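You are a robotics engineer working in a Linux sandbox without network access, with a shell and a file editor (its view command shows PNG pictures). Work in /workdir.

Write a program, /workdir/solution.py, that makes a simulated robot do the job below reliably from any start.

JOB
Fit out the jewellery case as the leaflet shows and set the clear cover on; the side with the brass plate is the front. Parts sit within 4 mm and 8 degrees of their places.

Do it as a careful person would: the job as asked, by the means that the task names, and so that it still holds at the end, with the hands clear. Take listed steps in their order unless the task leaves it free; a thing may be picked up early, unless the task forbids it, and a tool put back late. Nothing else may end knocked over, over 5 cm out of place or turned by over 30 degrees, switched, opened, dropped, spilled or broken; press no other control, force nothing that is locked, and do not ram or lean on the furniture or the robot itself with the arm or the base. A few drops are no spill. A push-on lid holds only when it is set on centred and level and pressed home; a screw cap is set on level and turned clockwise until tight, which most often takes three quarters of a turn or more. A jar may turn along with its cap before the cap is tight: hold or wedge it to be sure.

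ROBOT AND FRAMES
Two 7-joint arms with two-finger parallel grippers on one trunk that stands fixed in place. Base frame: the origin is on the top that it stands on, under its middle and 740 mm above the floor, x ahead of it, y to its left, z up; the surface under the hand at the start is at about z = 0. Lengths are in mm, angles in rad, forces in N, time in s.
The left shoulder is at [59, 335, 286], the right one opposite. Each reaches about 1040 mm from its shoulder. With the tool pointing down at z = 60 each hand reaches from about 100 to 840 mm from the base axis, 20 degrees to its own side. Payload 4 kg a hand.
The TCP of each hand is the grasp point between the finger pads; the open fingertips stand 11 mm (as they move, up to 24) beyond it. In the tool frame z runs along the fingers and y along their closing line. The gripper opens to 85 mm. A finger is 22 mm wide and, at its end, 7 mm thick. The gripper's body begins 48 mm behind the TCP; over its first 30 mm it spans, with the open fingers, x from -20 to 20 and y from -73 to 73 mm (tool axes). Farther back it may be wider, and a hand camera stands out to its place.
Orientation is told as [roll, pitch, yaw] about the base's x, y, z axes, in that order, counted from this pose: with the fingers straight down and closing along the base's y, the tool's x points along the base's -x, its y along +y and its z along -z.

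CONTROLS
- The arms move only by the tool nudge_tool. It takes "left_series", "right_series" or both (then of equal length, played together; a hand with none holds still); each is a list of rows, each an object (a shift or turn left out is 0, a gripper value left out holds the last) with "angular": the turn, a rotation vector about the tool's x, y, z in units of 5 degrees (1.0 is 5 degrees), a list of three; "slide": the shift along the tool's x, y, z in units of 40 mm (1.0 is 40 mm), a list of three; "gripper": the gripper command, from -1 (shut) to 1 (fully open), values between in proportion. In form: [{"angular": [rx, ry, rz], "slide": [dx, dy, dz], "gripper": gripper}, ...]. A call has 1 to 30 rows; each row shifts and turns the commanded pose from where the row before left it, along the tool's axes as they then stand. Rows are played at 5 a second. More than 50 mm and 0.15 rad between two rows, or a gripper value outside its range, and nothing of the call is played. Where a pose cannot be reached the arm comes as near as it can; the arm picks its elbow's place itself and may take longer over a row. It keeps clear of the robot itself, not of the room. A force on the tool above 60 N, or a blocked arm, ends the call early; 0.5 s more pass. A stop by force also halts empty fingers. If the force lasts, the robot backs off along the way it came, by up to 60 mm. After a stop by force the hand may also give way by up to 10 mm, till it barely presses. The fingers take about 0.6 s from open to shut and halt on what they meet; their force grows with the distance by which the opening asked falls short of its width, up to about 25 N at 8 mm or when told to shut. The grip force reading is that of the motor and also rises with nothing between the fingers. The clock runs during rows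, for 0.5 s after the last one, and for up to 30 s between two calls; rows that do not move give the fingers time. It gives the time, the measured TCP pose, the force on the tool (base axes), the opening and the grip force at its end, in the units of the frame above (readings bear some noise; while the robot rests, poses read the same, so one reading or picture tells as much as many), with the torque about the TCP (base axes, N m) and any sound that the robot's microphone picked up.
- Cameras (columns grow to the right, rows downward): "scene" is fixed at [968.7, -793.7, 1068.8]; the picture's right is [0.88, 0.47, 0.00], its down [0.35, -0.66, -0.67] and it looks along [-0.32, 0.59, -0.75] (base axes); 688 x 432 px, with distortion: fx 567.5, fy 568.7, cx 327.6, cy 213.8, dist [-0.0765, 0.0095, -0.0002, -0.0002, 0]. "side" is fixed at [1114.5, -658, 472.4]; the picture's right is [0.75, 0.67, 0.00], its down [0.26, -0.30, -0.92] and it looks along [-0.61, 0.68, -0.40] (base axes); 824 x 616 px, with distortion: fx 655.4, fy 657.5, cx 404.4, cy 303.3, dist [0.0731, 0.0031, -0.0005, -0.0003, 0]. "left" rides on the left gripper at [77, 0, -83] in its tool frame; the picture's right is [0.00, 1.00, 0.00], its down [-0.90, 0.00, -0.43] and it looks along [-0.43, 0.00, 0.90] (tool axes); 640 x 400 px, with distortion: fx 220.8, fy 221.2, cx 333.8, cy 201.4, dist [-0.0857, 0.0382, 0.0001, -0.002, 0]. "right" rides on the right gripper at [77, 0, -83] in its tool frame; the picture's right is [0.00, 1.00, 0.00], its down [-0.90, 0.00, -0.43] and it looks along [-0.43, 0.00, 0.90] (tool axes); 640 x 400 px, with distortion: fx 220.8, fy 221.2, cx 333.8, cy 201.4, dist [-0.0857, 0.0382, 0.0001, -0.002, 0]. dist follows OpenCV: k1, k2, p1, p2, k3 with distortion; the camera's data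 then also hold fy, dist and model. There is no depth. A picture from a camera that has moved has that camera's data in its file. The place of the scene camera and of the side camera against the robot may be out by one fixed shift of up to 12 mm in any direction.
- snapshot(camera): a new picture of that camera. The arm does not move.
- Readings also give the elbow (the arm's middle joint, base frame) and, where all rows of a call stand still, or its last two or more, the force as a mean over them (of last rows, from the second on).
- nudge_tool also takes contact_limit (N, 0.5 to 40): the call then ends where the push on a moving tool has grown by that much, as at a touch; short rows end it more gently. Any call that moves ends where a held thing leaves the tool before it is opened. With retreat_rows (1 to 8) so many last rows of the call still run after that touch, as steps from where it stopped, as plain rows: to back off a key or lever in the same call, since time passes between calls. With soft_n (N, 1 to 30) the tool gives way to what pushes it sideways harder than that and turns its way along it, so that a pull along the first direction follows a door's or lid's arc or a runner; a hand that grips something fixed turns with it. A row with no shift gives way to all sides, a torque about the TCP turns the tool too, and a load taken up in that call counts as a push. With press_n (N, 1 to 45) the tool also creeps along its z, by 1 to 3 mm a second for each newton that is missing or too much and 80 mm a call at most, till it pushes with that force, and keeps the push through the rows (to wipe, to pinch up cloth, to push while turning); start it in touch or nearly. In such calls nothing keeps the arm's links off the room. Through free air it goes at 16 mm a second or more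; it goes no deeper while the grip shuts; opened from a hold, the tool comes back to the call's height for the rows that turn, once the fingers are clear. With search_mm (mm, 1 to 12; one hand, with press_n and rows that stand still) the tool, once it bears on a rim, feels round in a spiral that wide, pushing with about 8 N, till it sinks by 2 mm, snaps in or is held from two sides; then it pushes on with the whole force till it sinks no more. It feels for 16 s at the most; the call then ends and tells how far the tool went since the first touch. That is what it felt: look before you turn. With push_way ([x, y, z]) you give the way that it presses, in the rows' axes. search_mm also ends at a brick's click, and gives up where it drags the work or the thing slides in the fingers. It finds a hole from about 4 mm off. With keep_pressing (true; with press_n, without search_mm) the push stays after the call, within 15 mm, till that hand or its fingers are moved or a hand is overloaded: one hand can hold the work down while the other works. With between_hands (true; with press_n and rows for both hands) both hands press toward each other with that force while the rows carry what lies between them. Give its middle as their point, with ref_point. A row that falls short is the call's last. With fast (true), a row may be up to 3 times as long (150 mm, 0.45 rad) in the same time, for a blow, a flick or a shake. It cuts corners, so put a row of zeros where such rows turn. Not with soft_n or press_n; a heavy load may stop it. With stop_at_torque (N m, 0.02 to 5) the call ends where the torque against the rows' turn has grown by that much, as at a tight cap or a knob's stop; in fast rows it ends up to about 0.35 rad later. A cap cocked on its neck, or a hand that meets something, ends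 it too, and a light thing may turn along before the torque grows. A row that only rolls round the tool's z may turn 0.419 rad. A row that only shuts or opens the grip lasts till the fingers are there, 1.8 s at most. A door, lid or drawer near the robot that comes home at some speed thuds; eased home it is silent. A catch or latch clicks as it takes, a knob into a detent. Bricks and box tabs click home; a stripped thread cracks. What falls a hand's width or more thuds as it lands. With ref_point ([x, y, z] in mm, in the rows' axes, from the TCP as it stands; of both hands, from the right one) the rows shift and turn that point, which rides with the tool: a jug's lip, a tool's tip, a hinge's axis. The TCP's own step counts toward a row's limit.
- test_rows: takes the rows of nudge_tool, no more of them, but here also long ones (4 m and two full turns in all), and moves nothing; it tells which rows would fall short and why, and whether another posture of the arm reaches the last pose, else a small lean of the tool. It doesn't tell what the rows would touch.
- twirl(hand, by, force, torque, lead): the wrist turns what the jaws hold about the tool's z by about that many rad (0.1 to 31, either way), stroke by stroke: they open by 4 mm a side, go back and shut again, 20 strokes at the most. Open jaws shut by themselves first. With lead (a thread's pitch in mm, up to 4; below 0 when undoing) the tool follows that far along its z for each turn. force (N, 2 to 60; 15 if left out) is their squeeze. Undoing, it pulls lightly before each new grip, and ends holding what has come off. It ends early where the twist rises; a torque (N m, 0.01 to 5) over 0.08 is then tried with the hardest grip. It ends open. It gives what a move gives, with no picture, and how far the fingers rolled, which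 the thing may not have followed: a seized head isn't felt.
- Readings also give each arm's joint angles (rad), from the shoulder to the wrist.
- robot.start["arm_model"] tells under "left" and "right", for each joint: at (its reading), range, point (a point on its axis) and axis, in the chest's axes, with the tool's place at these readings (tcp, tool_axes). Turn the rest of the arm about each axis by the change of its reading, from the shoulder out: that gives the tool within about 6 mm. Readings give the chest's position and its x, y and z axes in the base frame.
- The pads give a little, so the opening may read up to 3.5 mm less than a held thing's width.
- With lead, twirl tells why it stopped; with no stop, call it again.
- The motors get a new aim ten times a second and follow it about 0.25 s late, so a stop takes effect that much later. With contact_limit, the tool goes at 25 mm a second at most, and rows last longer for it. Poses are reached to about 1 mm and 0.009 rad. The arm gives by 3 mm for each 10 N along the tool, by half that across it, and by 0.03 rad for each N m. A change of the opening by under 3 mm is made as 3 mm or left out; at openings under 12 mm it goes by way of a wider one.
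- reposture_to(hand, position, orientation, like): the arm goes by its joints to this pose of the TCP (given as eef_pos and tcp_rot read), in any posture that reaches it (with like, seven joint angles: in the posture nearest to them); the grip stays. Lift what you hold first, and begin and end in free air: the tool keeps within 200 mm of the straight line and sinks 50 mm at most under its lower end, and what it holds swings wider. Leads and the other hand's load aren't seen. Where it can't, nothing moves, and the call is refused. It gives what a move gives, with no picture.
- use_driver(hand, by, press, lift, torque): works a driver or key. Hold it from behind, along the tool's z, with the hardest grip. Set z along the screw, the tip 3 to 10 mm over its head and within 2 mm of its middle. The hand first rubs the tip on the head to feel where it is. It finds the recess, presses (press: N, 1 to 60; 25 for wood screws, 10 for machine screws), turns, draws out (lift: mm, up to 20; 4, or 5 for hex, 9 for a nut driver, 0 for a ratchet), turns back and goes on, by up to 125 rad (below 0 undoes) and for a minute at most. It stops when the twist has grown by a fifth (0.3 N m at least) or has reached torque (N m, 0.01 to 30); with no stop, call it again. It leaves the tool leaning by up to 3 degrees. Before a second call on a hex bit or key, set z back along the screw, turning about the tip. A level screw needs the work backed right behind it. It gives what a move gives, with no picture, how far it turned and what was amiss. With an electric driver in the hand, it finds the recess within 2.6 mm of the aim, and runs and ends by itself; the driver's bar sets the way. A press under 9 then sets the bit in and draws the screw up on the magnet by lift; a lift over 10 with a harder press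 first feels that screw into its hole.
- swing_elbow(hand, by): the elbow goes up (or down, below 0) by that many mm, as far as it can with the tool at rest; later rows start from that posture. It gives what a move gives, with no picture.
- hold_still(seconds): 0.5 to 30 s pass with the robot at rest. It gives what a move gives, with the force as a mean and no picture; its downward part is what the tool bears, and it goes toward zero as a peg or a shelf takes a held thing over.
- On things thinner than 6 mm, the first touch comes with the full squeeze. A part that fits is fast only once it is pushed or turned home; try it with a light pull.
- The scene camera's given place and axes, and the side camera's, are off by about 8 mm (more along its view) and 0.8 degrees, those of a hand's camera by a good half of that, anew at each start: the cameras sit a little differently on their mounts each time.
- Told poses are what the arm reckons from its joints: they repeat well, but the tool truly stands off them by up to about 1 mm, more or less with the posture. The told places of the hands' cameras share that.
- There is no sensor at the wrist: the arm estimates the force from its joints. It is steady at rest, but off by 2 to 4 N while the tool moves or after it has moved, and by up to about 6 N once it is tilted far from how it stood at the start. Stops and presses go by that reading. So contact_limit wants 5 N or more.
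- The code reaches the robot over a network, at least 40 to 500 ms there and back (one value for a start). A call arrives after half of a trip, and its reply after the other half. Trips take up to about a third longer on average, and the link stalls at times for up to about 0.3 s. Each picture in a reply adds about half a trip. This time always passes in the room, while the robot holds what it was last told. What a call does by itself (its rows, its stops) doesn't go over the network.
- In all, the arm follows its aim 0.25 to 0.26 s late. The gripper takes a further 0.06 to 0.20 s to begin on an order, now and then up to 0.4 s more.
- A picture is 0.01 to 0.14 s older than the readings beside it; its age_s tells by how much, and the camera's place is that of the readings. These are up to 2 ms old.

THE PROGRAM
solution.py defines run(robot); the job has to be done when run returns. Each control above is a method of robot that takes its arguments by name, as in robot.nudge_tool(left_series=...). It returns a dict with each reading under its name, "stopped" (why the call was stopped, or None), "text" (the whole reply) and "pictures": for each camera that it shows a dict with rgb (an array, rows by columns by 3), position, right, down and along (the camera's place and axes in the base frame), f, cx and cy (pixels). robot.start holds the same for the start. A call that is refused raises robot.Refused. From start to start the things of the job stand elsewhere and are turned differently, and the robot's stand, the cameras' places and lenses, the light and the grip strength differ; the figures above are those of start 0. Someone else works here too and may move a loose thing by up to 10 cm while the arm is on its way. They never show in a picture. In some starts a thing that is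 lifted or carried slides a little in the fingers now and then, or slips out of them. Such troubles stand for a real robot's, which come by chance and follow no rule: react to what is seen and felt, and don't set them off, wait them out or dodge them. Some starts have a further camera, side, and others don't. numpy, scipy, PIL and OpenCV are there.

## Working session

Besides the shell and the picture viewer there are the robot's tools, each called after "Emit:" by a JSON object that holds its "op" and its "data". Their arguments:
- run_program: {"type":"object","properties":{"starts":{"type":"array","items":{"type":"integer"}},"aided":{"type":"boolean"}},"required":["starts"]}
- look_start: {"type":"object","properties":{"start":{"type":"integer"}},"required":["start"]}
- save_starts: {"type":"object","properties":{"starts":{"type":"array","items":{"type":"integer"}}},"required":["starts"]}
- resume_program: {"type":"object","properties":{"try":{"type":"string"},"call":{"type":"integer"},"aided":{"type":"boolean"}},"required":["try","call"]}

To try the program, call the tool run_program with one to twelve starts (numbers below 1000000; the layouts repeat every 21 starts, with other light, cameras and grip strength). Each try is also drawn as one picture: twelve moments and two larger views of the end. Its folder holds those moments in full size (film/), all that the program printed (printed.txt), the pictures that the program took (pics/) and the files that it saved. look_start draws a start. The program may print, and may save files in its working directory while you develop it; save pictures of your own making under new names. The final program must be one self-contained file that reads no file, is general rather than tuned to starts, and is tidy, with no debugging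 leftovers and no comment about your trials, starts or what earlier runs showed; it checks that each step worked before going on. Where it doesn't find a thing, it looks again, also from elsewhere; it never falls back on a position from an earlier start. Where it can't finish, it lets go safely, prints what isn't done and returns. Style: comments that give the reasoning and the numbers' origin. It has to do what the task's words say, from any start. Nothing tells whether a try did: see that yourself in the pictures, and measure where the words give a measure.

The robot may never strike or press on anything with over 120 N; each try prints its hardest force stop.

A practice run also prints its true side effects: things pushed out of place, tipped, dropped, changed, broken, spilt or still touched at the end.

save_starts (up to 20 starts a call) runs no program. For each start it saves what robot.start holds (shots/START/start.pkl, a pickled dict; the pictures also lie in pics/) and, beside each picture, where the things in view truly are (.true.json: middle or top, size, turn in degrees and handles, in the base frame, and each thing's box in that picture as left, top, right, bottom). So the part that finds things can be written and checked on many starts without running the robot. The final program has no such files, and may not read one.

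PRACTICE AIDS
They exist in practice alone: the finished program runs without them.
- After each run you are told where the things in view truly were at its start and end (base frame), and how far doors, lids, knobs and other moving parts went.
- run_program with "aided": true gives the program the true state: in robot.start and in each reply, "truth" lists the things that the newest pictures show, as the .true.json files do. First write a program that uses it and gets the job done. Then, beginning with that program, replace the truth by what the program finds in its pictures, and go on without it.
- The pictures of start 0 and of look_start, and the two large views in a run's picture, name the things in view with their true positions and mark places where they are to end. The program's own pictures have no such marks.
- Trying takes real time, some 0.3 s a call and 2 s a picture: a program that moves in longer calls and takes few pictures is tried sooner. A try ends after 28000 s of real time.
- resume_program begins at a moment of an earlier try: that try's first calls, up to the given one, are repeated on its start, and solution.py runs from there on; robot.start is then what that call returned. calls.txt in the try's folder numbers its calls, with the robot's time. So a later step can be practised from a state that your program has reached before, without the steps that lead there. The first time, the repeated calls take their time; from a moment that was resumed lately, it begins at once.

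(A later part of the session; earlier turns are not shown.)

Emit:
{"op": "run_program", "data": {"starts": [22,26,28,33,44,59], "aided": true}}

```text
start 22: the program ran to its end; ended at 1523 s after 804 calls; force stops 0; side effects: none; picture: runs/017_start22/film.png
truly, at the start (base frame, mm): jewellery case middle [593.0, 181.0, 19.0], turned -14.0 degrees; long divider middle [445.0, 465.0, 18.0], turned 90.0 degrees; short divider middle [595.0, 380.0, 18.0], turned 180.0 degrees; short divider middle [595.0, 430.0, 18.0], turned 180.0 degrees; short divider middle [595.0, 480.0, 18.0], turned 180.0 degrees; ring roll middle [660.0, -178.0, 25.0], turned 90.0 degrees; ring roll middle [660.0, -116.0, 25.0], turned 180.0 degrees; ring roll middle [660.0, -54.0, 25.0], turned 90.0 degrees; ring roll middle [660.0, 8.0, 25.0], turned 180.0 degrees; watch pillow middle [711.0, 578.0, 23.0], turned -20.0 degrees; watch pillow middle [639.0, 535.0, 25.0], turned 2.0 degrees; ring cone middle [595.0, -85.0, 30.0], turned 180.0 degrees; case cover middle [482.0, -85.0, 47.0], turned 90.0 degrees; cover board middle [550.0, -85.0, 3.0], turned 90.0 degrees; divider rack middle [550.0, 465.0, 8.0], turned 90.0 degrees; case leaflet middle [275.0, 225.0, 133.0], turned 92.0 degrees
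truly, at the end (base frame, mm): jewellery case middle [592.0, 181.0, 19.0], turned -14.0 degrees; long divider middle [592.0, 180.0, 24.0], turned -14.0 degrees; short divider middle [592.0, 180.0, 24.0], turned 76.0 degrees; short divider middle [543.0, 193.0, 24.0], turned 76.0 degrees; short divider middle [642.0, 168.0, 24.0], turned 76.0 degrees; ring roll middle [662.0, 144.0, 31.0], turned 167.0 degrees; ring roll middle [655.0, 114.0, 31.0], turned 166.0 degrees; ring roll middle [556.0, 138.0, 31.0], turned 166.0 degrees; ring roll middle [564.0, 169.0, 31.0], turned 166.0 degrees; watch pillow middle [527.0, 231.0, 31.0], turned -14.0 degrees; watch pillow middle [626.0, 207.0, 31.0], turned 166.0 degrees; ring cone middle [511.0, 166.0, 36.0], turned 166.0 degrees; case cover middle [591.0, 181.0, 53.0], turned 166.0 degrees; blue jeans middle [369.0, 714.0, 40.0], its own corners (two of the hem, then the upper outer ends) [[500.0, 738.0, 45.0], [394.0, 814.0, 29.0], [290.0, 814.0, 6.0], [343.0, 716.0, 10.0]], the middle of its top edge [285.0, 729.0, 5.0], 22% lying open; purple t-shirt middle [375.0, -344.0, 40.0], its own corners (two of the hem, then the upper outer ends) [[379.0, -264.0, 6.0], [398.0, -339.0, 5.0], [277.0, -360.0, 5.0], [448.0, -284.0, 7.0]], the middle of its top edge [323.0, -434.0, 5.0], 17% lying open; orders basket middle [365.0, 715.0, 43.0], turned 180.0 degrees
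the right arm was stopped in row 4 (right hand): the held thing left the tool
solution.py:1664: UserWarning: Gimbal lock detected. Setting third angle to zero since it is not possible to uniquely determine all angles.
  if isinstance(a,(list,tuple)): return '['+' '.join(map(_fmt,a))+']'
the left arm was stopped in row 10 (left hand): the held thing left the tool
the left arm was stopped in row 13 (left hand): the held thing left the tool
the right arm fell short of its goal
the right arm fell short of its goal
the watch pillow could not be brought over its place
the left arm was stopped in row 6 (left hand): the held thing left the tool
The case is fitted out and covered.

start 26: the program ran to its end; ended at 1659 s after 809 calls; force stops 10, the hardest at 73 N; side effects: none; picture: runs/017_start26/film.png
truly, at the start (base frame, mm): jewellery case middle [556.0, 192.0, 19.0], turned 96.0 degrees; long divider middle [445.0, 465.0, 18.0], turned 90.0 degrees; short divider middle [595.0, 380.0, 18.0], turned 180.0 degrees; short divider middle [595.0, 430.0, 18.0], turned 180.0 degrees; short divider middle [595.0, 480.0, 18.0], turned 180.0 degrees; ring roll middle [634.0, -195.0, 25.0], turned 126.0 degrees; ring roll middle [708.0, -200.0, 23.0], turned 37.0 degrees; ring roll middle [668.0, -31.0, 25.0], turned -175.0 degrees; ring roll middle [596.0, -22.0, 25.0], turned 4.0 degrees; watch pillow middle [677.0, 553.0, 25.0], turned -46.0 degrees; watch pillow middle [529.0, 554.0, 25.0], turned -43.0 degrees; ring cone middle [595.0, -85.0, 30.0], turned 180.0 degrees; case cover middle [482.0, -85.0, 47.0], turned 90.0 degrees; case leaflet middle [280.0, 228.0, 133.0], turned 91.0 degrees; divider rack middle [550.0, 465.0, 8.0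], turned 90.0 degrees; cover board middle [550.0, -85.0, 3.0], turned 90.0 degrees
truly, at the end (base frame, mm): jewellery case middle [552.0, 174.0, 19.0], turned 96.0 degrees; long divider middle [552.0, 174.0, 24.0], turned -84.0 degrees; short divider middle [552.0, 174.0, 24.0], turned -174.0 degrees; short divider middle [557.0, 123.0, 24.0], turned -174.0 degrees; short divider middle [547.0, 225.0, 24.0], turned -174.0 degrees; ring roll middle [573.0, 151.0, 31.0], turned 96.0 degrees; ring roll middle [695.0, -200.0, 21.0], turned 83.0 degrees; ring roll middle [604.0, 154.0, 31.0], turned -84.0 degrees; ring roll middle [593.0, 256.0, 31.0], turned 96.0 degrees; watch pillow middle [676.0, 554.0, 25.0], turned -46.0 degrees; watch pillow middle [528.0, 554.0, 25.0], turned -42.0 degrees; ring cone middle [595.0, -85.0, 30.0], turned 180.0 degrees; case cover middle [482.0, -85.0, 47.0], turned 90.0 degrees; blue jeans middle [369.0, 714.0, 40.0], its own corners (two of the hem, then the upper outer ends) [[500.0, 738.0, 45.0], [394.0, 814.0, 29.0], [290.0, 814.0, 6.0], [343.0, 716.0, 10.0]], the middle of its top edge [285.0, 729.0, 5.0], 22% lying open; purple t-shirt middle [375.0, -344.0, 40.0], its own corners (two of the hem, then the upper outer ends) [[379.0, -264.0, 6.0], [398.0, -339.0, 5.0], [277.0, -360.0, 5.0], [448.0, -284.0, 7.0]], the middle of its top edge [323.0, -434.0, 5.0], 17% lying open; orders basket middle [365.0, 715.0, 43.0], turned 180.0 degrees
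the ring roll is not where it was
the left arm was stopped in row 14 (right hand): the force on the tool passed its limit at 60 N (the readings are from after the stop)
the right arm was stopped in row 1 (right hand): the arm was blocked (hand on the other arm)
the left arm was stopped in row 1 (left hand): the force on the tool passed its limit at 72 N (the readings are from after the stop) (hand on the other arm)
the left arm was stopped in row 1 (left hand): the force on the tool passed its limit at 73 N (the readings are from after the stop) (hand on the other arm)
the left arm fell short of its goal
the left arm was stopped in row 1 (left hand): the force on the tool passed its limit at 65 N (the readings are from after the stop) (hand on the other arm)
the left arm was stopped in row 1 (left hand): the force on the tool passed its limit at 60 N (the readings are from after the stop) (hand on the other arm)
the left arm was stopped in row 1 (left hand): the force on the tool passed its limit at 64 N (the readings are from after the stop) (hand on the other arm)
the left arm was stopped in row 1 (left hand): the force on the tool passed its limit at 60 N (the readings are from after the stop) (hand on the other arm)
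the left arm was stopped in row 1 (left hand): the force on the tool passed its limit at 68 N (the readings are from after the stop) (hand on the other arm)
the left arm was stopped in row 1 (left hand): the force on the tool passed its limit at 62 N (the readings are from after the stop) (hand on the other arm)
the left arm was stopped in row 1 (left hand): the force on the tool passed its limit at 60 N (the readings are from after the stop) (hand on the other arm)
Not in place: ring roll, ring cone, watch pillow, watch pillow, cover.

start 28: the program ran to its end; ended at 1238 s after 597 calls; force stops 8, the hardest at 78 N; side effects: none; picture: runs/017_start28/film.png
truly, at the start (base frame, mm): jewellery case middle [583.0, 185.0, 19.0], turned -89.0 degrees; long divider middle [445.0, 465.0, 18.0], turned 90.0 degrees; short divider middle [595.0, 380.0, 18.0], turned 180.0 degrees; short divider middle [595.0, 430.0, 18.0], turned 180.0 degrees; short divider middle [595.0, 480.0, 18.0], turned 180.0 degrees; ring roll middle [606.0, -180.0, 25.0], turned 6.0 degrees; ring roll middle [743.0, -189.0, 15.0], turned -99.0 degrees; ring roll middle [593.0, 8.0, 25.0], turned 87.0 degrees; ring roll middle [675.0, -35.0, 25.0], turned 106.0 degrees; watch pillow middle [683.0, 562.0, 25.0], turned 100.0 degrees; watch pillow middle [550.0, 550.0, 25.0], turned 90.0 degrees; ring cone middle [595.0, -85.0, 30.0], turned 180.0 degrees; case cover middle [482.0, -85.0, 47.0], turned 90.0 degrees; divider rack middle [550.0, 465.0, 8.0], turned 90.0 degrees; purple t-shirt middle [375.0, -344.0, 40.0], its own corners (two of the hem, then the upper outer ends) [[379.0, -264.0, 6.0], [398.0, -339.0, 5.0], [277.0, -360.0, 5.0], [448.0, -284.0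, 7.0]], the middle of its top edge [323.0, -434.0, 5.0], 17% lying open; returns basket middle [365.0, -335.0, 43.0], turned 180.0 degrees
truly, at the end (base frame, mm): jewellery case middle [580.0, 186.0, 19.0], turned -88.0 degrees; long divider middle [580.0, 186.0, 24.0], turned -88.0 degrees; short divider middle [578.0, 237.0, 24.0], turned -178.0 degrees; short divider middle [580.0, 186.0, 24.0], turned -178.0 degrees; short divider middle [581.0, 135.0, 24.0], turned -178.0 degrees; ring roll middle [606.0, -180.0, 25.0], turned 6.0 degrees; ring roll middle [743.0, -189.0, 15.0], turned -99.0 degrees; ring roll middle [539.0, 209.0, 31.0], turned 90.0 degrees; ring roll middle [673.0, -34.0, 25.0], turned 102.0 degrees; watch pillow middle [683.0, 562.0, 25.0], turned 100.0 degrees; watch pillow middle [550.0, 549.0, 25.0], turned 90.0 degrees; ring cone middle [595.0, -85.0, 30.0], turned 180.0 degrees; case cover middle [482.0, -85.0, 47.0], turned 90.0 degrees; blue jeans middle [369.0, 714.0, 40.0], its own corners (two of the hem, then the upper outer ends) [[500.0, 738.0, 45.0], [394.0, 814.0, 29.0], [290.0, 814.0, 6.0], [343.0, 716.0, 10.0]], the middle of its top edge [285.0, 729.0, 5.0], 22% lying open; purple t-shirt middle [375.0, -344.0, 40.0], its own corners (two of the hem, then the upper outer ends) [[379.0, -264.0, 6.0], [398.0, -339.0, 5.0], [277.0, -360.0, 5.0], [448.0, -284.0, 7.0]], the middle of its top edge [323.0, -434.0, 5.0], 17% lying open; orders basket middle [365.0, 715.0, 43.0], turned 180.0 degrees
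the short divider did not go in
the right arm was stopped in row 1 (right hand): the force on the tool passed its limit at 78 N (the readings are from after the stop) (hand on the other arm)
the right arm was stopped in row 2 (right hand): the force on the tool passed its limit at 72 N (the readings are from after the stop) (hand on the other arm)
the right arm was stopped in row 23 (right hand): the force on the tool passed its limit at 62 N (the readings are from after the stop) (hand on the other arm)
the right arm was stopped in row 23 (right hand): the force on the tool passed its limit at 62 N (the readings are from after the stop) (hand on the other arm)
the right arm was stopped in row 23 (right hand): the force on the tool passed its limit at 62 N (the readings are from after the stop) (hand on the other arm)
the right arm was stopped in row 1 (right hand): the force on the tool passed its limit at 74 N (the readings are from after the stop) (hand on the other arm)
the right arm was stopped in row 23 (right hand): the force on the tool passed its limit at 63 N (the readings are from after the stop) (hand on the other arm)
the right arm was stopped in row 23 (right hand): the force on the tool passed its limit at 60 N (the readings are from after the stop) (hand on the other arm)
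Not in place: ring roll, ring roll, ring roll, ring cone, watch pillow, watch pillow, cover.

start 33: the program ran to its end; ended at 1535 s after 727 calls; force stops 0; side effects: case pillow0 on the floor; picture: runs/017_start33/film.png
truly, at the start (base frame, mm): jewellery case middle [533.0, 205.0, 19.0], turned 13.0 degrees; long divider middle [443.0, 456.0, 18.0], turned 90.0 degrees; short divider middle [593.0, 371.0, 18.0], turned 180.0 degrees; short divider middle [593.0, 421.0, 18.0], turned 180.0 degrees; short divider middle [593.0, 471.0, 18.0], turned 180.0 degrees; ring roll middle [660.0, -178.0, 25.0], turned 90.0 degrees; ring roll middle [660.0, -116.0, 25.0], turned 180.0 degrees; ring roll middle [599.0, 15.0, 25.0], turned 132.0 degrees; ring roll middle [742.0, 13.0, 15.0], turned -90.0 degrees; watch pillow middle [693.0, 548.0, 25.0], turned -156.0 degrees; watch pillow middle [561.0, 553.0, 25.0], turned -124.0 degrees; ring cone middle [595.0, -85.0, 30.0], turned 180.0 degrees; case cover middle [482.0, -85.0, 47.0], turned 90.0 degrees; cover board middle [550.0, -85.0, 3.0], turned 90.0 degrees; case leaflet middle [272.0, 217.0, 133.0], turned 91.0 degrees; purple t-shirt middle [375.0, -344.0, 40.0], its own corners (two of the hem, then the upper outer ends) [[379.0, -264.0, 6.0], [398.0, -339.0, 5.0], [277.0, -360.0, 5.0], [448.0, -284.0, 7.0]], the middle of its top edge [323.0, -434.0, 5.0], 17% lying open
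truly, at the end (base frame, mm): jewellery case middle [533.0, 205.0, 19.0], turned 13.0 degrees; long divider middle [533.0, 205.0, 24.0], turned 13.0 degrees; short divider middle [583.0, 217.0, 24.0], turned 103.0 degrees; short divider middle [534.0, 205.0, 24.0], turned 103.0 degrees; short divider middle [484.0, 193.0, 24.0], turned 103.0 degrees; ring roll middle [618.0, 174.0, 31.0], turned 13.0 degrees; ring roll middle [513.0, 182.0, 31.0], turned -166.0 degrees; ring roll middle [520.0, 151.0, 31.0], turned -166.0 degrees; ring roll middle [612.0, 205.0, 31.0], turned 13.0 degrees; watch pillow middle [1013.0, 450.0, -717.0], turned -156.0 degrees; watch pillow middle [451.0, 218.0, 31.0], turned -167.0 degrees; ring cone middle [466.0, 154.0, 36.0], turned -167.0 degrees; case cover middle [482.0, -85.0, 47.0], turned 90.0 degrees; blue jeans middle [369.0, 714.0, 40.0], its own corners (two of the hem, then the upper outer ends) [[500.0, 738.0, 45.0], [394.0, 814.0, 29.0], [290.0, 814.0, 6.0], [343.0, 716.0, 10.0]], the middle of its top edge [285.0, 729.0, 5.0], 22% lying open; purple t-shirt middle [375.0, -344.0, 40.0], its own corners (two of the hem, then the upper outer ends) [[379.0, -264.0, 6.0], [398.0, -339.0, 5.0], [277.0, -360.0, 5.0], [448.0, -284.0, 7.0]], the middle of its top edge [323.0, -434.0, 5.0], 17% lying open; orders basket middle [365.0, 715.0, 43.0], turned 180.0 degrees
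the right arm was stopped in row 10 (right hand): the held thing left the tool
the left arm was stopped in row 3 (left hand): the arm was blocked (upper arm on something outside)
there was no room to grip the ring roll
the left arm was stopped in row 3 (left hand): the arm was blocked (upper arm on something outside)
the left arm was stopped in row 7 (left hand): the held thing left the tool
no watch pillow is to be seen
no watch pillow is to be seen
no watch pillow is to be seen
no watch pillow is to be seen
no watch pillow is to be seen
no watch pillow is to be seen
no watch pillow is to be seen
Not in place: watch pillow, cover.

start 44: the program ran to its end; ended at 518 s after 253 calls; force stops 0; side effects: case long is still touched; case cross1 is still touched; picture: runs/017_start44/film.png
truly, at the start (base frame, mm): jewellery case middle [530.0, 8.0, 19.0], turned -179.0 degrees; long divider middle [344.0, 251.0, 18.0], turned 89.0 degrees; short divider middle [492.0, 163.0, 18.0], turned 179.0 degrees; short divider middle [493.0, 213.0, 18.0], turned 179.0 degrees; short divider middle [494.0, 263.0, 18.0], turned 179.0 degrees; ring roll middle [515.0, -391.0, 25.0], turned -163.0 degrees; ring roll middle [607.0, -348.0, 23.0], turned -160.0 degrees; ring roll middle [560.0, -254.0, 25.0], turned 90.0 degrees; ring roll middle [541.0, -170.0, 25.0], turned -119.0 degrees; watch pillow middle [533.0, 319.0, 25.0], turned 38.0 degrees; watch pillow middle [451.0, 334.0, 25.0], turned 89.0 degrees; ring cone middle [495.0, -285.0, 30.0], turned 180.0 degrees; case cover middle [382.0, -285.0, 47.0], turned 90.0 degrees; divider rack middle [449.0, 249.0, 8.0], turned 89.0 degrees; cover board middle [450.0, -285.0, 3.0], turned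 90.0 degrees; case leaflet middle [177.0, 18.0, 133.0], turned 92.0 degrees
truly, at the end (base frame, mm): jewellery case middle [529.0, 7.0, 19.0], turned -179.0 degrees; long divider middle [532.0, 14.0, 42.0], turned 1.0 degrees; short divider middle [492.0, 163.0, 18.0], turned 179.0 degrees; short divider middle [582.0, 8.0, 58.0], turned 91.0 degrees; short divider middle [532.0, 14.0, 41.0], turned 92.0 degrees; ring roll middle [515.0, -391.0, 25.0], turned -163.0 degrees; ring roll middle [607.0, -348.0, 23.0], turned -160.0 degrees; ring roll middle [560.0, -254.0, 25.0], turned 90.0 degrees; ring roll middle [541.0, -170.0, 25.0], turned -119.0 degrees; watch pillow middle [533.0, 319.0, 25.0], turned 38.0 degrees; watch pillow middle [451.0, 334.0, 25.0], turned 89.0 degrees; ring cone middle [495.0, -285.0, 30.0], turned 180.0 degrees; case cover middle [382.0, -285.0, 47.0], turned 90.0 degrees; divider rack middle [449.0, 249.0, 8.0], turned 89.0 degrees; cover board middle [450.0, -285.0, 3.0], turned 90.0 degrees; case leaflet middle [177.0, 18.0, 133.0], turned 92.0 degrees
the short divider could not be brought over its place
the right arm fell short of its goal
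the right arm fell short of its goal
the right arm fell short of its goal
the right arm fell short of its goal
the right arm fell short of its goal
the right arm fell short of its goal
the right arm fell short of its goal
the right arm fell short of its goal
the right arm fell short of its goal
the right arm fell short of its goal
Not in place: short divider, short divider, ring roll, ring roll, ring roll, ring roll, ring cone, watch pillow, watch pillow, cover.

start 59: the program ran to its end; ended at 2040 s after 1041 calls; force stops 5, the hardest at 76 N; side effects: none; picture: runs/017_start59/film.png
truly, at the start (base frame, mm): jewellery case middle [549.0, 205.0, 19.0], turned 92.0 degrees; long divider middle [445.0, 465.0, 18.0], turned 90.0 degrees; short divider middle [595.0, 380.0, 18.0], turned 180.0 degrees; short divider middle [595.0, 430.0, 18.0], turned 180.0 degrees; short divider middle [595.0, 480.0, 18.0], turned 180.0 degrees; ring roll middle [705.0, -176.0, 24.0], turned 38.0 degrees; ring roll middle [600.0, -175.0, 25.0], turned 32.0 degrees; ring roll middle [660.0, -54.0, 25.0], turned 90.0 degrees; ring roll middle [650.0, 53.0, 22.0], turned -160.0 degrees; watch pillow middle [677.0, 562.0, 25.0], turned 28.0 degrees; watch pillow middle [504.0, 559.0, 25.0], turned 74.0 degrees; ring cone middle [595.0, -85.0, 30.0], turned 180.0 degrees; case cover middle [482.0, -85.0, 47.0], turned 90.0 degrees; cover board middle [550.0, -85.0, 3.0], turned 90.0 degrees; divider rack middle [550.0, 465.0, 8.0], turned 90.0 degrees; case leaflet middle [279.0, 213.0, 133.0], turned 89.0 degrees
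truly, at the end (base frame, mm): jewellery case middle [550.0, 205.0, 19.0], turned 91.0 degrees; long divider middle [549.0, 205.0, 24.0], turned -89.0 degrees; short divider middle [549.0, 205.0, 24.0], turned -179.0 degrees; short divider middle [551.0, 154.0, 24.0], turned -179.0 degrees; short divider middle [548.0, 256.0, 24.0], turned -179.0 degrees; ring roll middle [566.0, 282.0, 31.0], turned 92.0 degrees; ring roll middle [597.0, 283.0, 31.0], turned 92.0 degrees; ring roll middle [568.0, 180.0, 31.0], turned 91.0 degrees; ring roll middle [600.0, 181.0, 31.0], turned -88.0 degrees; watch pillow middle [678.0, 561.0, 25.0], turned 28.0 degrees; watch pillow middle [507.0, 567.0, 25.0], turned 75.0 degrees; ring cone middle [586.0, 129.0, 36.0], turned -89.0 degrees; case cover middle [482.0, -85.0, 47.0], turned 90.0 degrees; blue jeans middle [370.0, 714.0, 40.0], its own corners (two of the hem, then the upper outer ends) [[500.0, 737.0, 45.0], [395.0, 814.0, 29.0], [290.0, 813.0, 6.0], [344.0, 716.0, 10.0]], the middle of its top edge [286.0, 729.0, 5.0], 22% lying open; purple t-shirt middle [375.0, -344.0, 40.0], its own corners (two of the hem, then the upper outer ends) [[379.0, -264.0, 6.0], [398.0, -339.0, 5.0], [277.0, -360.0, 5.0], [448.0, -284.0, 7.0]], the middle of its top edge [323.0, -434.0, 5.0], 17% lying open; orders basket middle [366.0, 715.0, 43.0], turned 180.0 degrees
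the right arm was stopped in row 1 (right hand): the force on the tool passed its limit at 70 N (the readings are from after the stop) (hand on the other arm)
the right arm was stopped in row 1 (right hand): the force on the tool passed its limit at 73 N (the readings are from after the stop) (hand on the other arm)
the right arm was stopped in row 1 (right hand): the force on the tool passed its limit at 75 N (the readings are from after the stop) (hand on the other arm)
the fingers did not close on the ring roll
the right arm was stopped in row 1 (right hand): the force on the tool passed its limit at 76 N (the readings are from after the stop) (hand on the other arm)
the left arm was stopped in row 14 (left hand): the force on the tool passed its limit at 64 N (the readings are from after the stop) (hand on the other arm)
the ring cone could not be brought over its place
the ring cone could not be brought over its place
the ring cone could not be brought over its place
the ring cone could not be brought over its place
the fingers did not close on the watch pillow
the left arm was stopped in row 3 (left hand): the force on the tool changed by as much as was asked
the left arm was stopped in row 3 (left hand): the force on the tool changed by as much as was asked
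the left arm was stopped in row 4 (left hand): the force on the tool changed by as much as was asked
the left arm was stopped in row 3 (left hand): the force on the tool changed by as much as was asked
the left arm was stopped in row 3 (left hand): the force on the tool changed by as much as was asked
the left arm was stopped in row 3 (left hand): the force on the tool changed by as much as was asked
the left arm was stopped in row 3 (left hand): the force on the tool changed by as much as was asked
Not in place: watch pillow, watch pillow, cover.
```

```bash
cd /workdir; ls; ls runs | tail -20; wc -l dev/p*.py; cat dev/brief.sh; nproc
```

```text
dev
dev_v1
dev_v2
pics
runs
shots
solution.py
start0
v
015_start33
015_start40
016_start44
016_start45
016_start46
016_start48
016_start49
016_start50
016_start51
016_start53
016_start54
016_start56
016_start59
016_start62
017_start22
017_start26
017_start28
017_start33
017_start44
017_start59
  224 dev/p1_base.py
   35 dev/p2_parts.py
  217 dev/p3_see.py
  253 dev/p4_find.py
  140 dev/p5_arm.py
  111 dev/p6_grips.py
  674 dev/p7_job.py
 1654 total
#!/bin/bash
# short digest of a run's log
python3 - "$@" <<'P'
import sys,re
for r in sys.argv[1:]:
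    print('#####',r);L=open(f'/workdir/runs/{r}/log.txt').read().splitlines()
    for l in L:
        m=re.search(r'ERR\((\S+) (\S+) (\S+)\|(\S+) tilt (\d+)/(\d+)',l);bad=False
        if m:
            e=[float(x) for x in m.groups()];bad=max(map(abs,e[:3]))>(3 if ' found ' in l else 2) or abs(e[3])>3 or abs(e[4]-e[5])>4
        s=re.search(r'short by (\S+)',l)
        if bad or re.search('TROUBLE|Traceback|Error|again|searched|left the|spots|not there',l) or (s and float(s[1])>3.5) or ('STOP' in l and 'as was asked' not in l): print(l[:210])
    print(L[-1])
P
2
```

```bash
cd /workdir; cat dev/p1_base.py dev/p2_parts.py
```

```text
"""Fits out the jewellery case as its leaflet shows and sets the clear cover on.

Everything is measured with the hands' cameras, by fitting the outlines of known shapes to the
pictures. Lengths are in mm and angles in rad; a pose is a 4 x 4 matrix in the base frame.
"""
import collections
import functools
import itertools
import math

import cv2
import numpy as np
from scipy.spatial import ConvexHull
from scipy.spatial.transform import Rotation

DEG = math.pi / 180
DOWN = np.diag([-1.0, 1.0, -1.0])  # the tool's axes at roll = pitch = yaw = 0
CAMERA = np.array([77.0, 0.0, -83.0])  # where a hand's camera sits, in the tool's frame
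inv = np.linalg.inv
norm = np.linalg.norm


# ------------------------------------------------------------------------------------ poses

def pose(place=(0, 0, 0), axes=np.eye(3)):
    T = np.eye(4)
    T[:3, :3], T[:3, 3] = axes, place
    return T


def shift(x=0.0, y=0.0, z=0.0):
    return pose((x, y, z))


def turn(x=0.0, y=0.0, z=0.0):
    """The turn by a rotation vector, as a pose."""
    return pose(axes=Rotation.from_rotvec((x, y, z)).as_matrix())


def apply(T, points):
    return np.asarray(points, float) @ T[:3, :3].T + T[:3, 3]


def rotvec(T):
    return Rotation.from_matrix(T[:3, :3]).as_rotvec()


def heading(v):
    return math.atan2(v[1], v[0])


def lean(T):
    """How far a pose's z is from upright."""
    return math.acos(np.clip(T[2, 2], -1, 1))


def pointing_down(place, yaw, tilt=0.0):
    """A tool pose; a tilt above 0 swings the fingers toward the side that the camera is on."""
    return shift(*place) @ turn(z=yaw) @ pose(axes=DOWN) @ turn(y=tilt)


def unit(v):
    return v / np.maximum(norm(v, axis=-1, keepdims=True), 1e-9)


def ramp(value, low, high):
    return np.clip((value - low) / (high - low), 0, 1)


# ----------------------------------------------------------------------------------- shapes

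class Solid:
    """The convex hull of some points."""

    def __init__(self, points):
        self.points = np.array(points, float)
        self.hull = ConvexHull(self.points)
        self.planes = np.unique(self.hull.equations.round(6), axis=0)

    def edges(self):
        """Yields the two ends of each edge and the normals of the faces that meet there."""
        normals = self.hull.equations[:, :3]
        for i, (corners, others) in enumerate(zip(self.hull.simplices, self.hull.neighbors)):
            for k, j in enumerate(others):
                if j > i and normals[i] @ normals[j] < 0.9999:
                    yield *self.points[np.delete(corners, k)], normals[i], normals[j]

    def wire(self):
        """Points along the edges, 5 mm apart at most."""
        return np.vstack([np.linspace(a, b, 2 + int(norm(b - a) / 5)) for a, b, _, _ in self.edges()])

    def distance(self, points):
        """Distance from the surface, below 0 inside; too small only off the corners."""
        return (points @ self.planes[:, :3].T + self.planes[:, 3]).max(axis=-1)

    def span(self, origin, rays):
        """Where origin + t * ray enters and leaves the solid; it misses where enters > leaves."""
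        rate = rays @ self.planes[:, :3].T
        t = -(self.planes[:, :3] @ origin + self.planes[:, 3]) / np.where(rate == 0, 1e-12, rate)
        return np.where(rate < 0, t, -np.inf).max(axis=1), np.where(rate >= 0, t, np.inf).min(axis=1)


def box(xs, ys, zs):
    return Solid(list(itertools.product(xs, ys, zs)))


def lathe(*rings):
    """A solid of revolution about z, from (radius, z) pairs."""
    angles = np.arange(20) * math.pi / 10
    return Solid([(r * math.cos(a), r * math.sin(a), z) for r, z in rings for a in angles])


def loaf(length, width, height, radius):
    """A block round its middle with flat ends across x and the two upper long edges rounded."""
    arc = [(width / 2 - radius * (1 - math.cos(a)), height / 2 - radius * (1 - math.sin(a)))
           for a in np.linspace(0, math.pi / 2, 7)]
    profile = arc + [(width / 2, -height / 2)]
    return Solid([(x, s * y, z) for x in (-length / 2, length / 2) for s in (-1, 1) for y, z in profile])


class Shape:
    """A rigid thing made of convex solids, with sample points along its edges."""

    def __init__(self, name, colour, solids, spacing=3.0):
        self.name, self.colour, self.solids = name, colour, solids
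        self.corners = np.vstack([s.points for s in solids])
        self.low, self.high = self.corners.min(axis=0), self.corners.max(axis=0)
        self.middle, self.radius = (self.low + self.high) / 2, norm(self.high - self.low) / 2
        samples = []
        for solid in solids:
            for a, b, one, other in solid.edges():
                count = max(1, round(norm(b - a) / spacing))
                samples += [(a + (b - a) * (k + 0.5) / count, unit(b - a), one, other) for k in range(count)]
        points, _, one, other = samples = np.array(samples).transpose(1, 0, 2)
        # Of the four quarters round a real edge one is filled (a ridge) or three are (a nook).
        filled = sum(self.distance(points + 0.2 * (i * one + j * other)) < 0
                     for i in (-1, 1) for j in (-1, 1))
        self.sharp = (one * other).sum(axis=1) < 0.7
        real = np.where(self.sharp, filled % 2 == 1, self.distance(points + 0.1 * (one + other)) > 0)
        self.points, self.along, self.one, self.other = samples[:, real]
        self.sharp = self.sharp[real]

    def distance(self, points):
        return np.min([s.distance(points) for s in self.solids], axis=0)

    def skin(self):
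        """Points spread evenly over the surface, and the normals there, as long as each one's share of it."""
        corners = np.vstack([s.points[s.hull.simplices] for s in self.solids])
        normals = np.vstack([s.hull.equations[:, :3] for s in self.solids])
        areas = norm(np.cross(corners[:, 1] - corners[:, 0], corners[:, 2] - corners[:, 0]), axis=1) / 2
        which = np.searchsorted(np.cumsum(areas), np.linspace(0, areas.sum(), 300, endpoint=False))
        points = np.einsum("ij,ijk->ik", np.random.default_rng(0).dirichlet((1, 1, 1), 300), corners[which])
        outer = self.distance(points + 0.1 * normals[which]) > 0
        return points[outer], normals[which][outer] / outer.sum()

    def blocks(self, origin, points, reach=1.0):
        """Which sight lines from origin meet the shape before reach times the way to the points."""
        met = np.zeros(len(points), bool)
        for solid in self.solids:
            enters, leaves = solid.span(origin, points - origin)
            met |= (enters < leaves - 1e-4) & (enters < reach) & (leaves > 0)
        return met

    def outline(self, origin, pixel):
        """The edge samples seen from origin, given the angle that a pixel takes up.

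        Gives their indices, the way across each edge (outward on the contour), and which lie on
        the contour. Inner edges within 3.5 pixels of the contour would be taken for it.
        """
        rays = self.points - origin
        facing = (rays * self.one).sum(axis=1) < 0, (rays * self.other).sum(axis=1) < 0
        index = np.flatnonzero(np.where(self.sharp, facing[0] | facing[1], facing[0] != facing[1]))
        points, rays = self.points[index], rays[index]
        across = unit(np.cross(rays, self.along[index]))
        across *= np.where((across * (self.one + self.other)[index]).sum(axis=1) < 0, -1, 1)[:, None]
        step = across * pixel * norm(rays, axis=1, keepdims=True)
        contour = ~self.blocks(origin, points + 0.3 * step, np.inf)
        inner = self.blocks(origin, points + 3.5 * step, np.inf) & self.blocks(origin, points - 3.5 * step, np.inf)
        keep = ~self.blocks(origin, points, 0.995) & (contour | inner & self.sharp[index])
        return index[keep], across[keep], contour[keep]


class Thing:
    """A shape at a pose."""

    def __init__(self, shape, T):
        self.shape, self.T = shape, T

    @property
    def middle(self):
        return apply(self.T, self.shape.middle)

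    def distance(self, points):
        return self.shape.distance(apply(inv(self.T), points))

    def near_sight(self, origin, target, radius):
        """Whether it comes within radius of the straight line from origin to target."""
        way = target - origin
        along = np.clip((self.middle - origin) @ way / max(way @ way, 1e-9), 0, 1)
        return norm(origin + along * way - self.middle) < radius + self.shape.radius


def tip_reach(gap):
    """How far the fingertips stand beyond the TCP: they swing on 57 mm links, 11 mm when open."""
    return math.sqrt(57 ** 2 - (gap / 2 - 5.5) ** 2) - 32.4


def gripper(gap):
    """The gripper at an opening, in the tool frame, traced from the hand cameras' pictures."""
    tip, face = tip_reach(gap), gap / 2
    solids = [box((-38, 38), (-45, 45), (-170, -66)), box((-20, 20), (-45, 45), (-70, -48))]
    for side in (-1, 1):
        def slices(*rows):
            return Solid([(x, side * y, z) for half, ys, z in rows for x in (-half, half) for y in ys])
        solids += [slices((11, (face, face + 7.5), tip), (11, (face, face + 7.5), tip - 38)),
                   slices((7, (face, face + 7.5), tip - 8), (7, (face, face + 15), tip - 38)),
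                   slices((14, (face + 1, face + 15), tip - 37), (14, (face + 1, face + 33), tip - 47),
                          (14, (face + 1, face + 33), tip - 57)),
                   slices((20, (face + 1, face + 15), tip - 40), (20, (face + 1, face + 33), tip - 52),
                          (20, (6, 70), -80))]
    return solids


# The sizes of the kit were measured by fitting these shapes to close pictures from many sides.
# The case's frame lies under its middle, with x along its length and the brass plate toward -y.
PLINTH, RIM, FLOOR = 10.0, 38.0, 12.3
CASE = Shape("case", "dark", [
    box((-117, 117), (-82, 82), (0, PLINTH)), box((-100, 100), (-65, 65), (PLINTH, FLOOR)),
    *(box((-106.2, 106.2), (s * 65, s * 71.2), (PLINTH, RIM)) for s in (-1, 1)),
    *(box((s * 100, s * 106.2), (-65, 65), (PLINTH, RIM)) for s in (-1, 1))], spacing=4)
LONG = Shape("long divider", "wood", [box((-102.5, 102.5), (-2, 2), (-12, 0)), *(
    box(xs, (-2, 2), (0, 12)) for xs in ((-102.5, -53.5), (-48.5, -2.5), (2.5, 48.5), (53.5, 102.5)))], spacing=2)
SHORT = Shape("short divider", "wood", [box((-67.5, 67.5), (-2, 2), (0.5, 12)), *(
    box(xs, (-2, 2), (-12, 0.5)) for xs in ((-67.5, -2.5), (2.5, 67.5)))], spacing=2)
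ROLL = Shape("ring roll", "teal", [loaf(44.2, 30, 36.8, 13.5)], spacing=2)
PILLOW = Shape("watch pillow", "pink", [loaf(44.2, 59.8, 36.8, 14)], spacing=2)
CONE = Shape("ring cone", "white", [box((-22.3, 22.3), (-30, 30), (0, 6)),
                                    lathe((11.8, 6), (7.9, 41), (4.1, 46.5))], spacing=2)
KNOB = Shape("knob", "mauve", [lathe((7, 62.4), (11, 66.4), (11, 78), (7, 82))], spacing=2)
COVER = Shape("cover", "glass", [box((-111.7, 111.7), (-77, 77), (0, 55)), *KNOB.solids], spacing=3)
DIVIDERS = LONG, SHORT

# The leaflet's steps in their order: each part with its seat in the case's frame. Dividers at
# x = 0 and +-51 and at y = 0 leave cells of 47 x 63 mm inside the lining.
STEPS = [(LONG, shift(0, 0, FLOOR + 12)),
         *((SHORT, shift(x, 0, FLOOR + 12) @ turn(z=math.pi / 2)) for x in (0, -51, 51)),
         *((ROLL, shift(x, y, FLOOR + 18.4)) for x in (-25.5, 76.5) for y in (-49.5, -18.3)),
         (CONE, shift(-76.5, -33.5, FLOOR)),
         *((PILLOW, shift(x, 33.5, FLOOR + 18.4)) for x in (-76.5, 25.5)),
         (COVER, shift(0, 0, FLOOR))]


@functools.lru_cache(None)
def case_with(dividers):
    """The case and its first so many dividers as one shape: their bright edges are the clearest."""
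    solids = [Solid(apply(seat, solid.points)) for shape, seat in STEPS[:dividers] for solid in shape.solids]
    return Shape("case", "dark", CASE.solids + solids, spacing=4)
```

```bash
cd /workdir; cat dev/p5_arm.py
```

```text
# --------------------------------------------------------------------------------------- arms

class Trouble(Exception):
    """A step did not work; the job looks again and tries anew."""


class Arm:
    """One arm, with its camera and what it holds."""

    # From robot.start["arm_model"]: shoulder to elbow, elbow to wrist, wrist to TCP.
    UPPER, FORE, WRIST = 420.8, 314.3, 309.5
    REACH = 722.0  # from the shoulder to the wrist; the arm is straight at 735

    def __init__(self, robot, side, readings):
        self.robot, self.side, self.readings, self.eye = robot, side, readings, Eye()
        model = robot.start["arm_model"][side]
        self.shoulder = np.add(model["point"][1], robot.start["chest position"])
        self.roll_sign = -np.sign(np.dot(model["axis"][6], model["tool_axes"][2]))
        self.home = pointing_down((400, math.copysign(540, self.shoulder[1]), 320), math.pi)
        self.asked = self.load = None

    def read(self, name):
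        return np.array(self.readings[f"{self.side}_{name}"], float)

    @property
    def tool(self):
        return pose(self.read("eef_pos"), Rotation.from_euler("xyz", self.read("tcp_rot")).as_matrix() @ DOWN)

    @property
    def gap(self):
        return float(self.read("finger_gap"))

    def call(self, control, **arguments):
        try:
            reply = getattr(self.robot, control)(**arguments)
        except self.robot.Refused as refusal:
            raise Trouble(f"{control} was refused: {refusal}") from refusal
        self.readings.update(reply)
        return reply

    def look(self):
        return View(self.call("snapshot", camera=self.side)["pictures"][self.side], self.eye, self.tool, self.gap)

    def wrist(self, T):
        """From the shoulder to the wrist, for a tool pose or an array of them."""
        return T[..., :3, 3] - self.WRIST * T[..., :3, 2] - self.shoulder

    def elbow(self, T):
        """From the shoulder to the elbow at its highest."""
        wrist = self.wrist(T)
        stretch = norm(wrist, axis=-1, keepdims=True)
        slope = np.arcsin(wrist[..., 2:] / stretch) + np.arccos(np.clip(
            (self.UPPER ** 2 + stretch ** 2 - self.FORE ** 2) / (2 * self.UPPER * stretch), -1, 1))
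        return self.UPPER * np.concatenate([np.cos(slope) * unit(wrist[..., :2]), np.sin(slope)], axis=-1)

    def posture(self, T):
        """The upper arm's slope, the wrist's bend and its roll."""
        elbow = self.elbow(T)
        x, y, z = np.einsum("...i,...ij->j...", unit(self.wrist(T) - elbow), T[..., :3, :3])
        return np.arcsin(elbow[..., 2] / self.UPPER), np.arccos(np.clip(z, -1, 1)), np.arctan2(y, x)

    def bones(self, T):
        """Points along the middle of the forearm, the gripper's body and the camera."""
        joints = [self.shoulder + self.elbow(T), self.shoulder + self.wrist(T),
                  (T @ (0, 0, -90, 1))[..., :3], (T @ (70, 0, -90, 1))[..., :3]]
        return np.concatenate([np.linspace(a, b, 5, axis=-2) for a, b in zip(joints, joints[1:])], axis=-2)

    def within_reach(self, T, spare=0.0):
        """The pose, drawn toward the shoulder as far as needed."""
        wrist = self.wrist(T)
        excess = norm(wrist[:2]) - math.sqrt((self.REACH + spare) ** 2 - wrist[2] ** 2)
        return shift(*-max(excess, 0) * unit(wrist[:2])) @ T

    def at_height(self, T, z):
        return T if abs(z - T[2, 3]) < 1 else self.within_reach(shift(z=z - T[2, 3]) @ T)

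    def play(self, rows, **options):
        """Plays rows; gives why they were stopped, or None."""
        for k in range(0, len(rows), 30):
            if self.call("nudge_tool", **{f"{self.side}_series": rows[k:k + 30]}, **options)["stopped"]:
                note("STOP", self.readings["stopped"].split(";")[0], self.tool, self.gap, self.read("ft_force"))  # dev
                return self.readings["stopped"]
        return None

    def path(self, start, goal, step, turns):
        """Poses step mm apart on the straight way to goal, with so many extra turns about the vertical."""
        change, way = goal @ inv(start), goal[:3, 3] - start[:3, 3]
        yaw = math.atan2(change[1, 0] - change[0, 1], change[0, 0] + change[1, 1]) + turns * 2 * math.pi
        rest = rotvec(inv(start) @ turn(z=-yaw) @ goal)
        count = math.ceil(max(norm(way) / step, (abs(yaw) + norm(rest)) / min(0.145, step / 100), 1e-9))
        poses = [self.within_reach(pose(start[:3, 3] + t * way, (turn(z=t * yaw) @ start @ turn(*t * rest))[:3, :3]), 5)
                 for t in np.linspace(0, 1, count + 1)[1:]]
        longest = norm(np.diff([start, *poses], axis=0)[:, :3, 3], axis=1).max()
        return poses if longest < 49 else self.path(start, goal, step / 2, turns)  # a row has 50 mm at most

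    def move(self, *goals, step=40.0, **options):
        """Goes straight from goal to goal in rows of step mm; gives why it was stopped, or None."""
        poses, roll = [self.tool], self.roll_sign * self.read("joint angles")[6]
        for goal in goals:
            # The last joint ends at a roll of 175 degrees: go the way round that stays farthest from it.
            rolls = {turns: np.unwrap(np.r_[roll, self.posture(np.array(self.path(poses[-1], goal, 40, turns)))[2]])
                     for turns in (0, -1, 1)}
            turns = min(rolls, key=lambda turns: abs(rolls[turns][1:]).max())
            poses, roll = poses + self.path(poses[-1], goal, step, turns), rolls[turns][-1]
        rows = [inv(before) @ after for before, after in zip(poses, poses[1:])]
        return self.play([{"slide": (row[:3, 3] / 40).tolist(), "angular": (rotvec(row) / (5 * DEG)).tolist()}
                          for row in rows], **options)

    def go(self, *goals, **options):
        """A move through free air: a stop, or not getting there, is a trouble."""
        for path in (goals, goals[-1:], goals[-1:]):
            stopped = self.move(*path, **options)
            if stopped:
                raise Trouble(f"the {self.side} arm was {stopped.split(';')[0]}")
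            if self.load and not self.load.grip.holds(self.gap):
                raise Trouble(f"the {self.load.shape.name} slipped out of the fingers")
            self.raise_elbow()
            miss = inv(goals[-1]) @ self.tool
            if norm(miss[:3, 3]) < 5 and norm(rotvec(miss)) < 0.03:
                return
            note("not there", miss, self.read("joint angles"), [float(a) for a in self.posture(self.tool)])  # dev
        raise Trouble(f"the {self.side} arm fell short of its goal")

    def raise_elbow(self):
        """An elbow that has sunk to the side could sweep the leaflet."""
        along, out = unit(self.wrist(self.tool)), self.read("elbow") - self.shoulder
        out -= along * (out @ along)
        sunk = norm(out) * norm(along[:2]) - out[2]
        if sunk > 0.25 * norm(out):
            note("elbow", sunk, norm(out), self.tool, self.read("joint angles"), [float(a) for a in self.posture(self.tool)])  # dev
            self.call("swing_elbow", hand=self.side, by=float(sunk))

    def set_gap(self, gap):
        """Asks for an opening (0 for a full squeeze) and waits till the fingers rest."""
        if gap != self.asked:
            self.play([{"gripper": min(1.0, gap / 42.5 - 1)}, {}, {}])
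            self.asked = gap
        return self.gap
```

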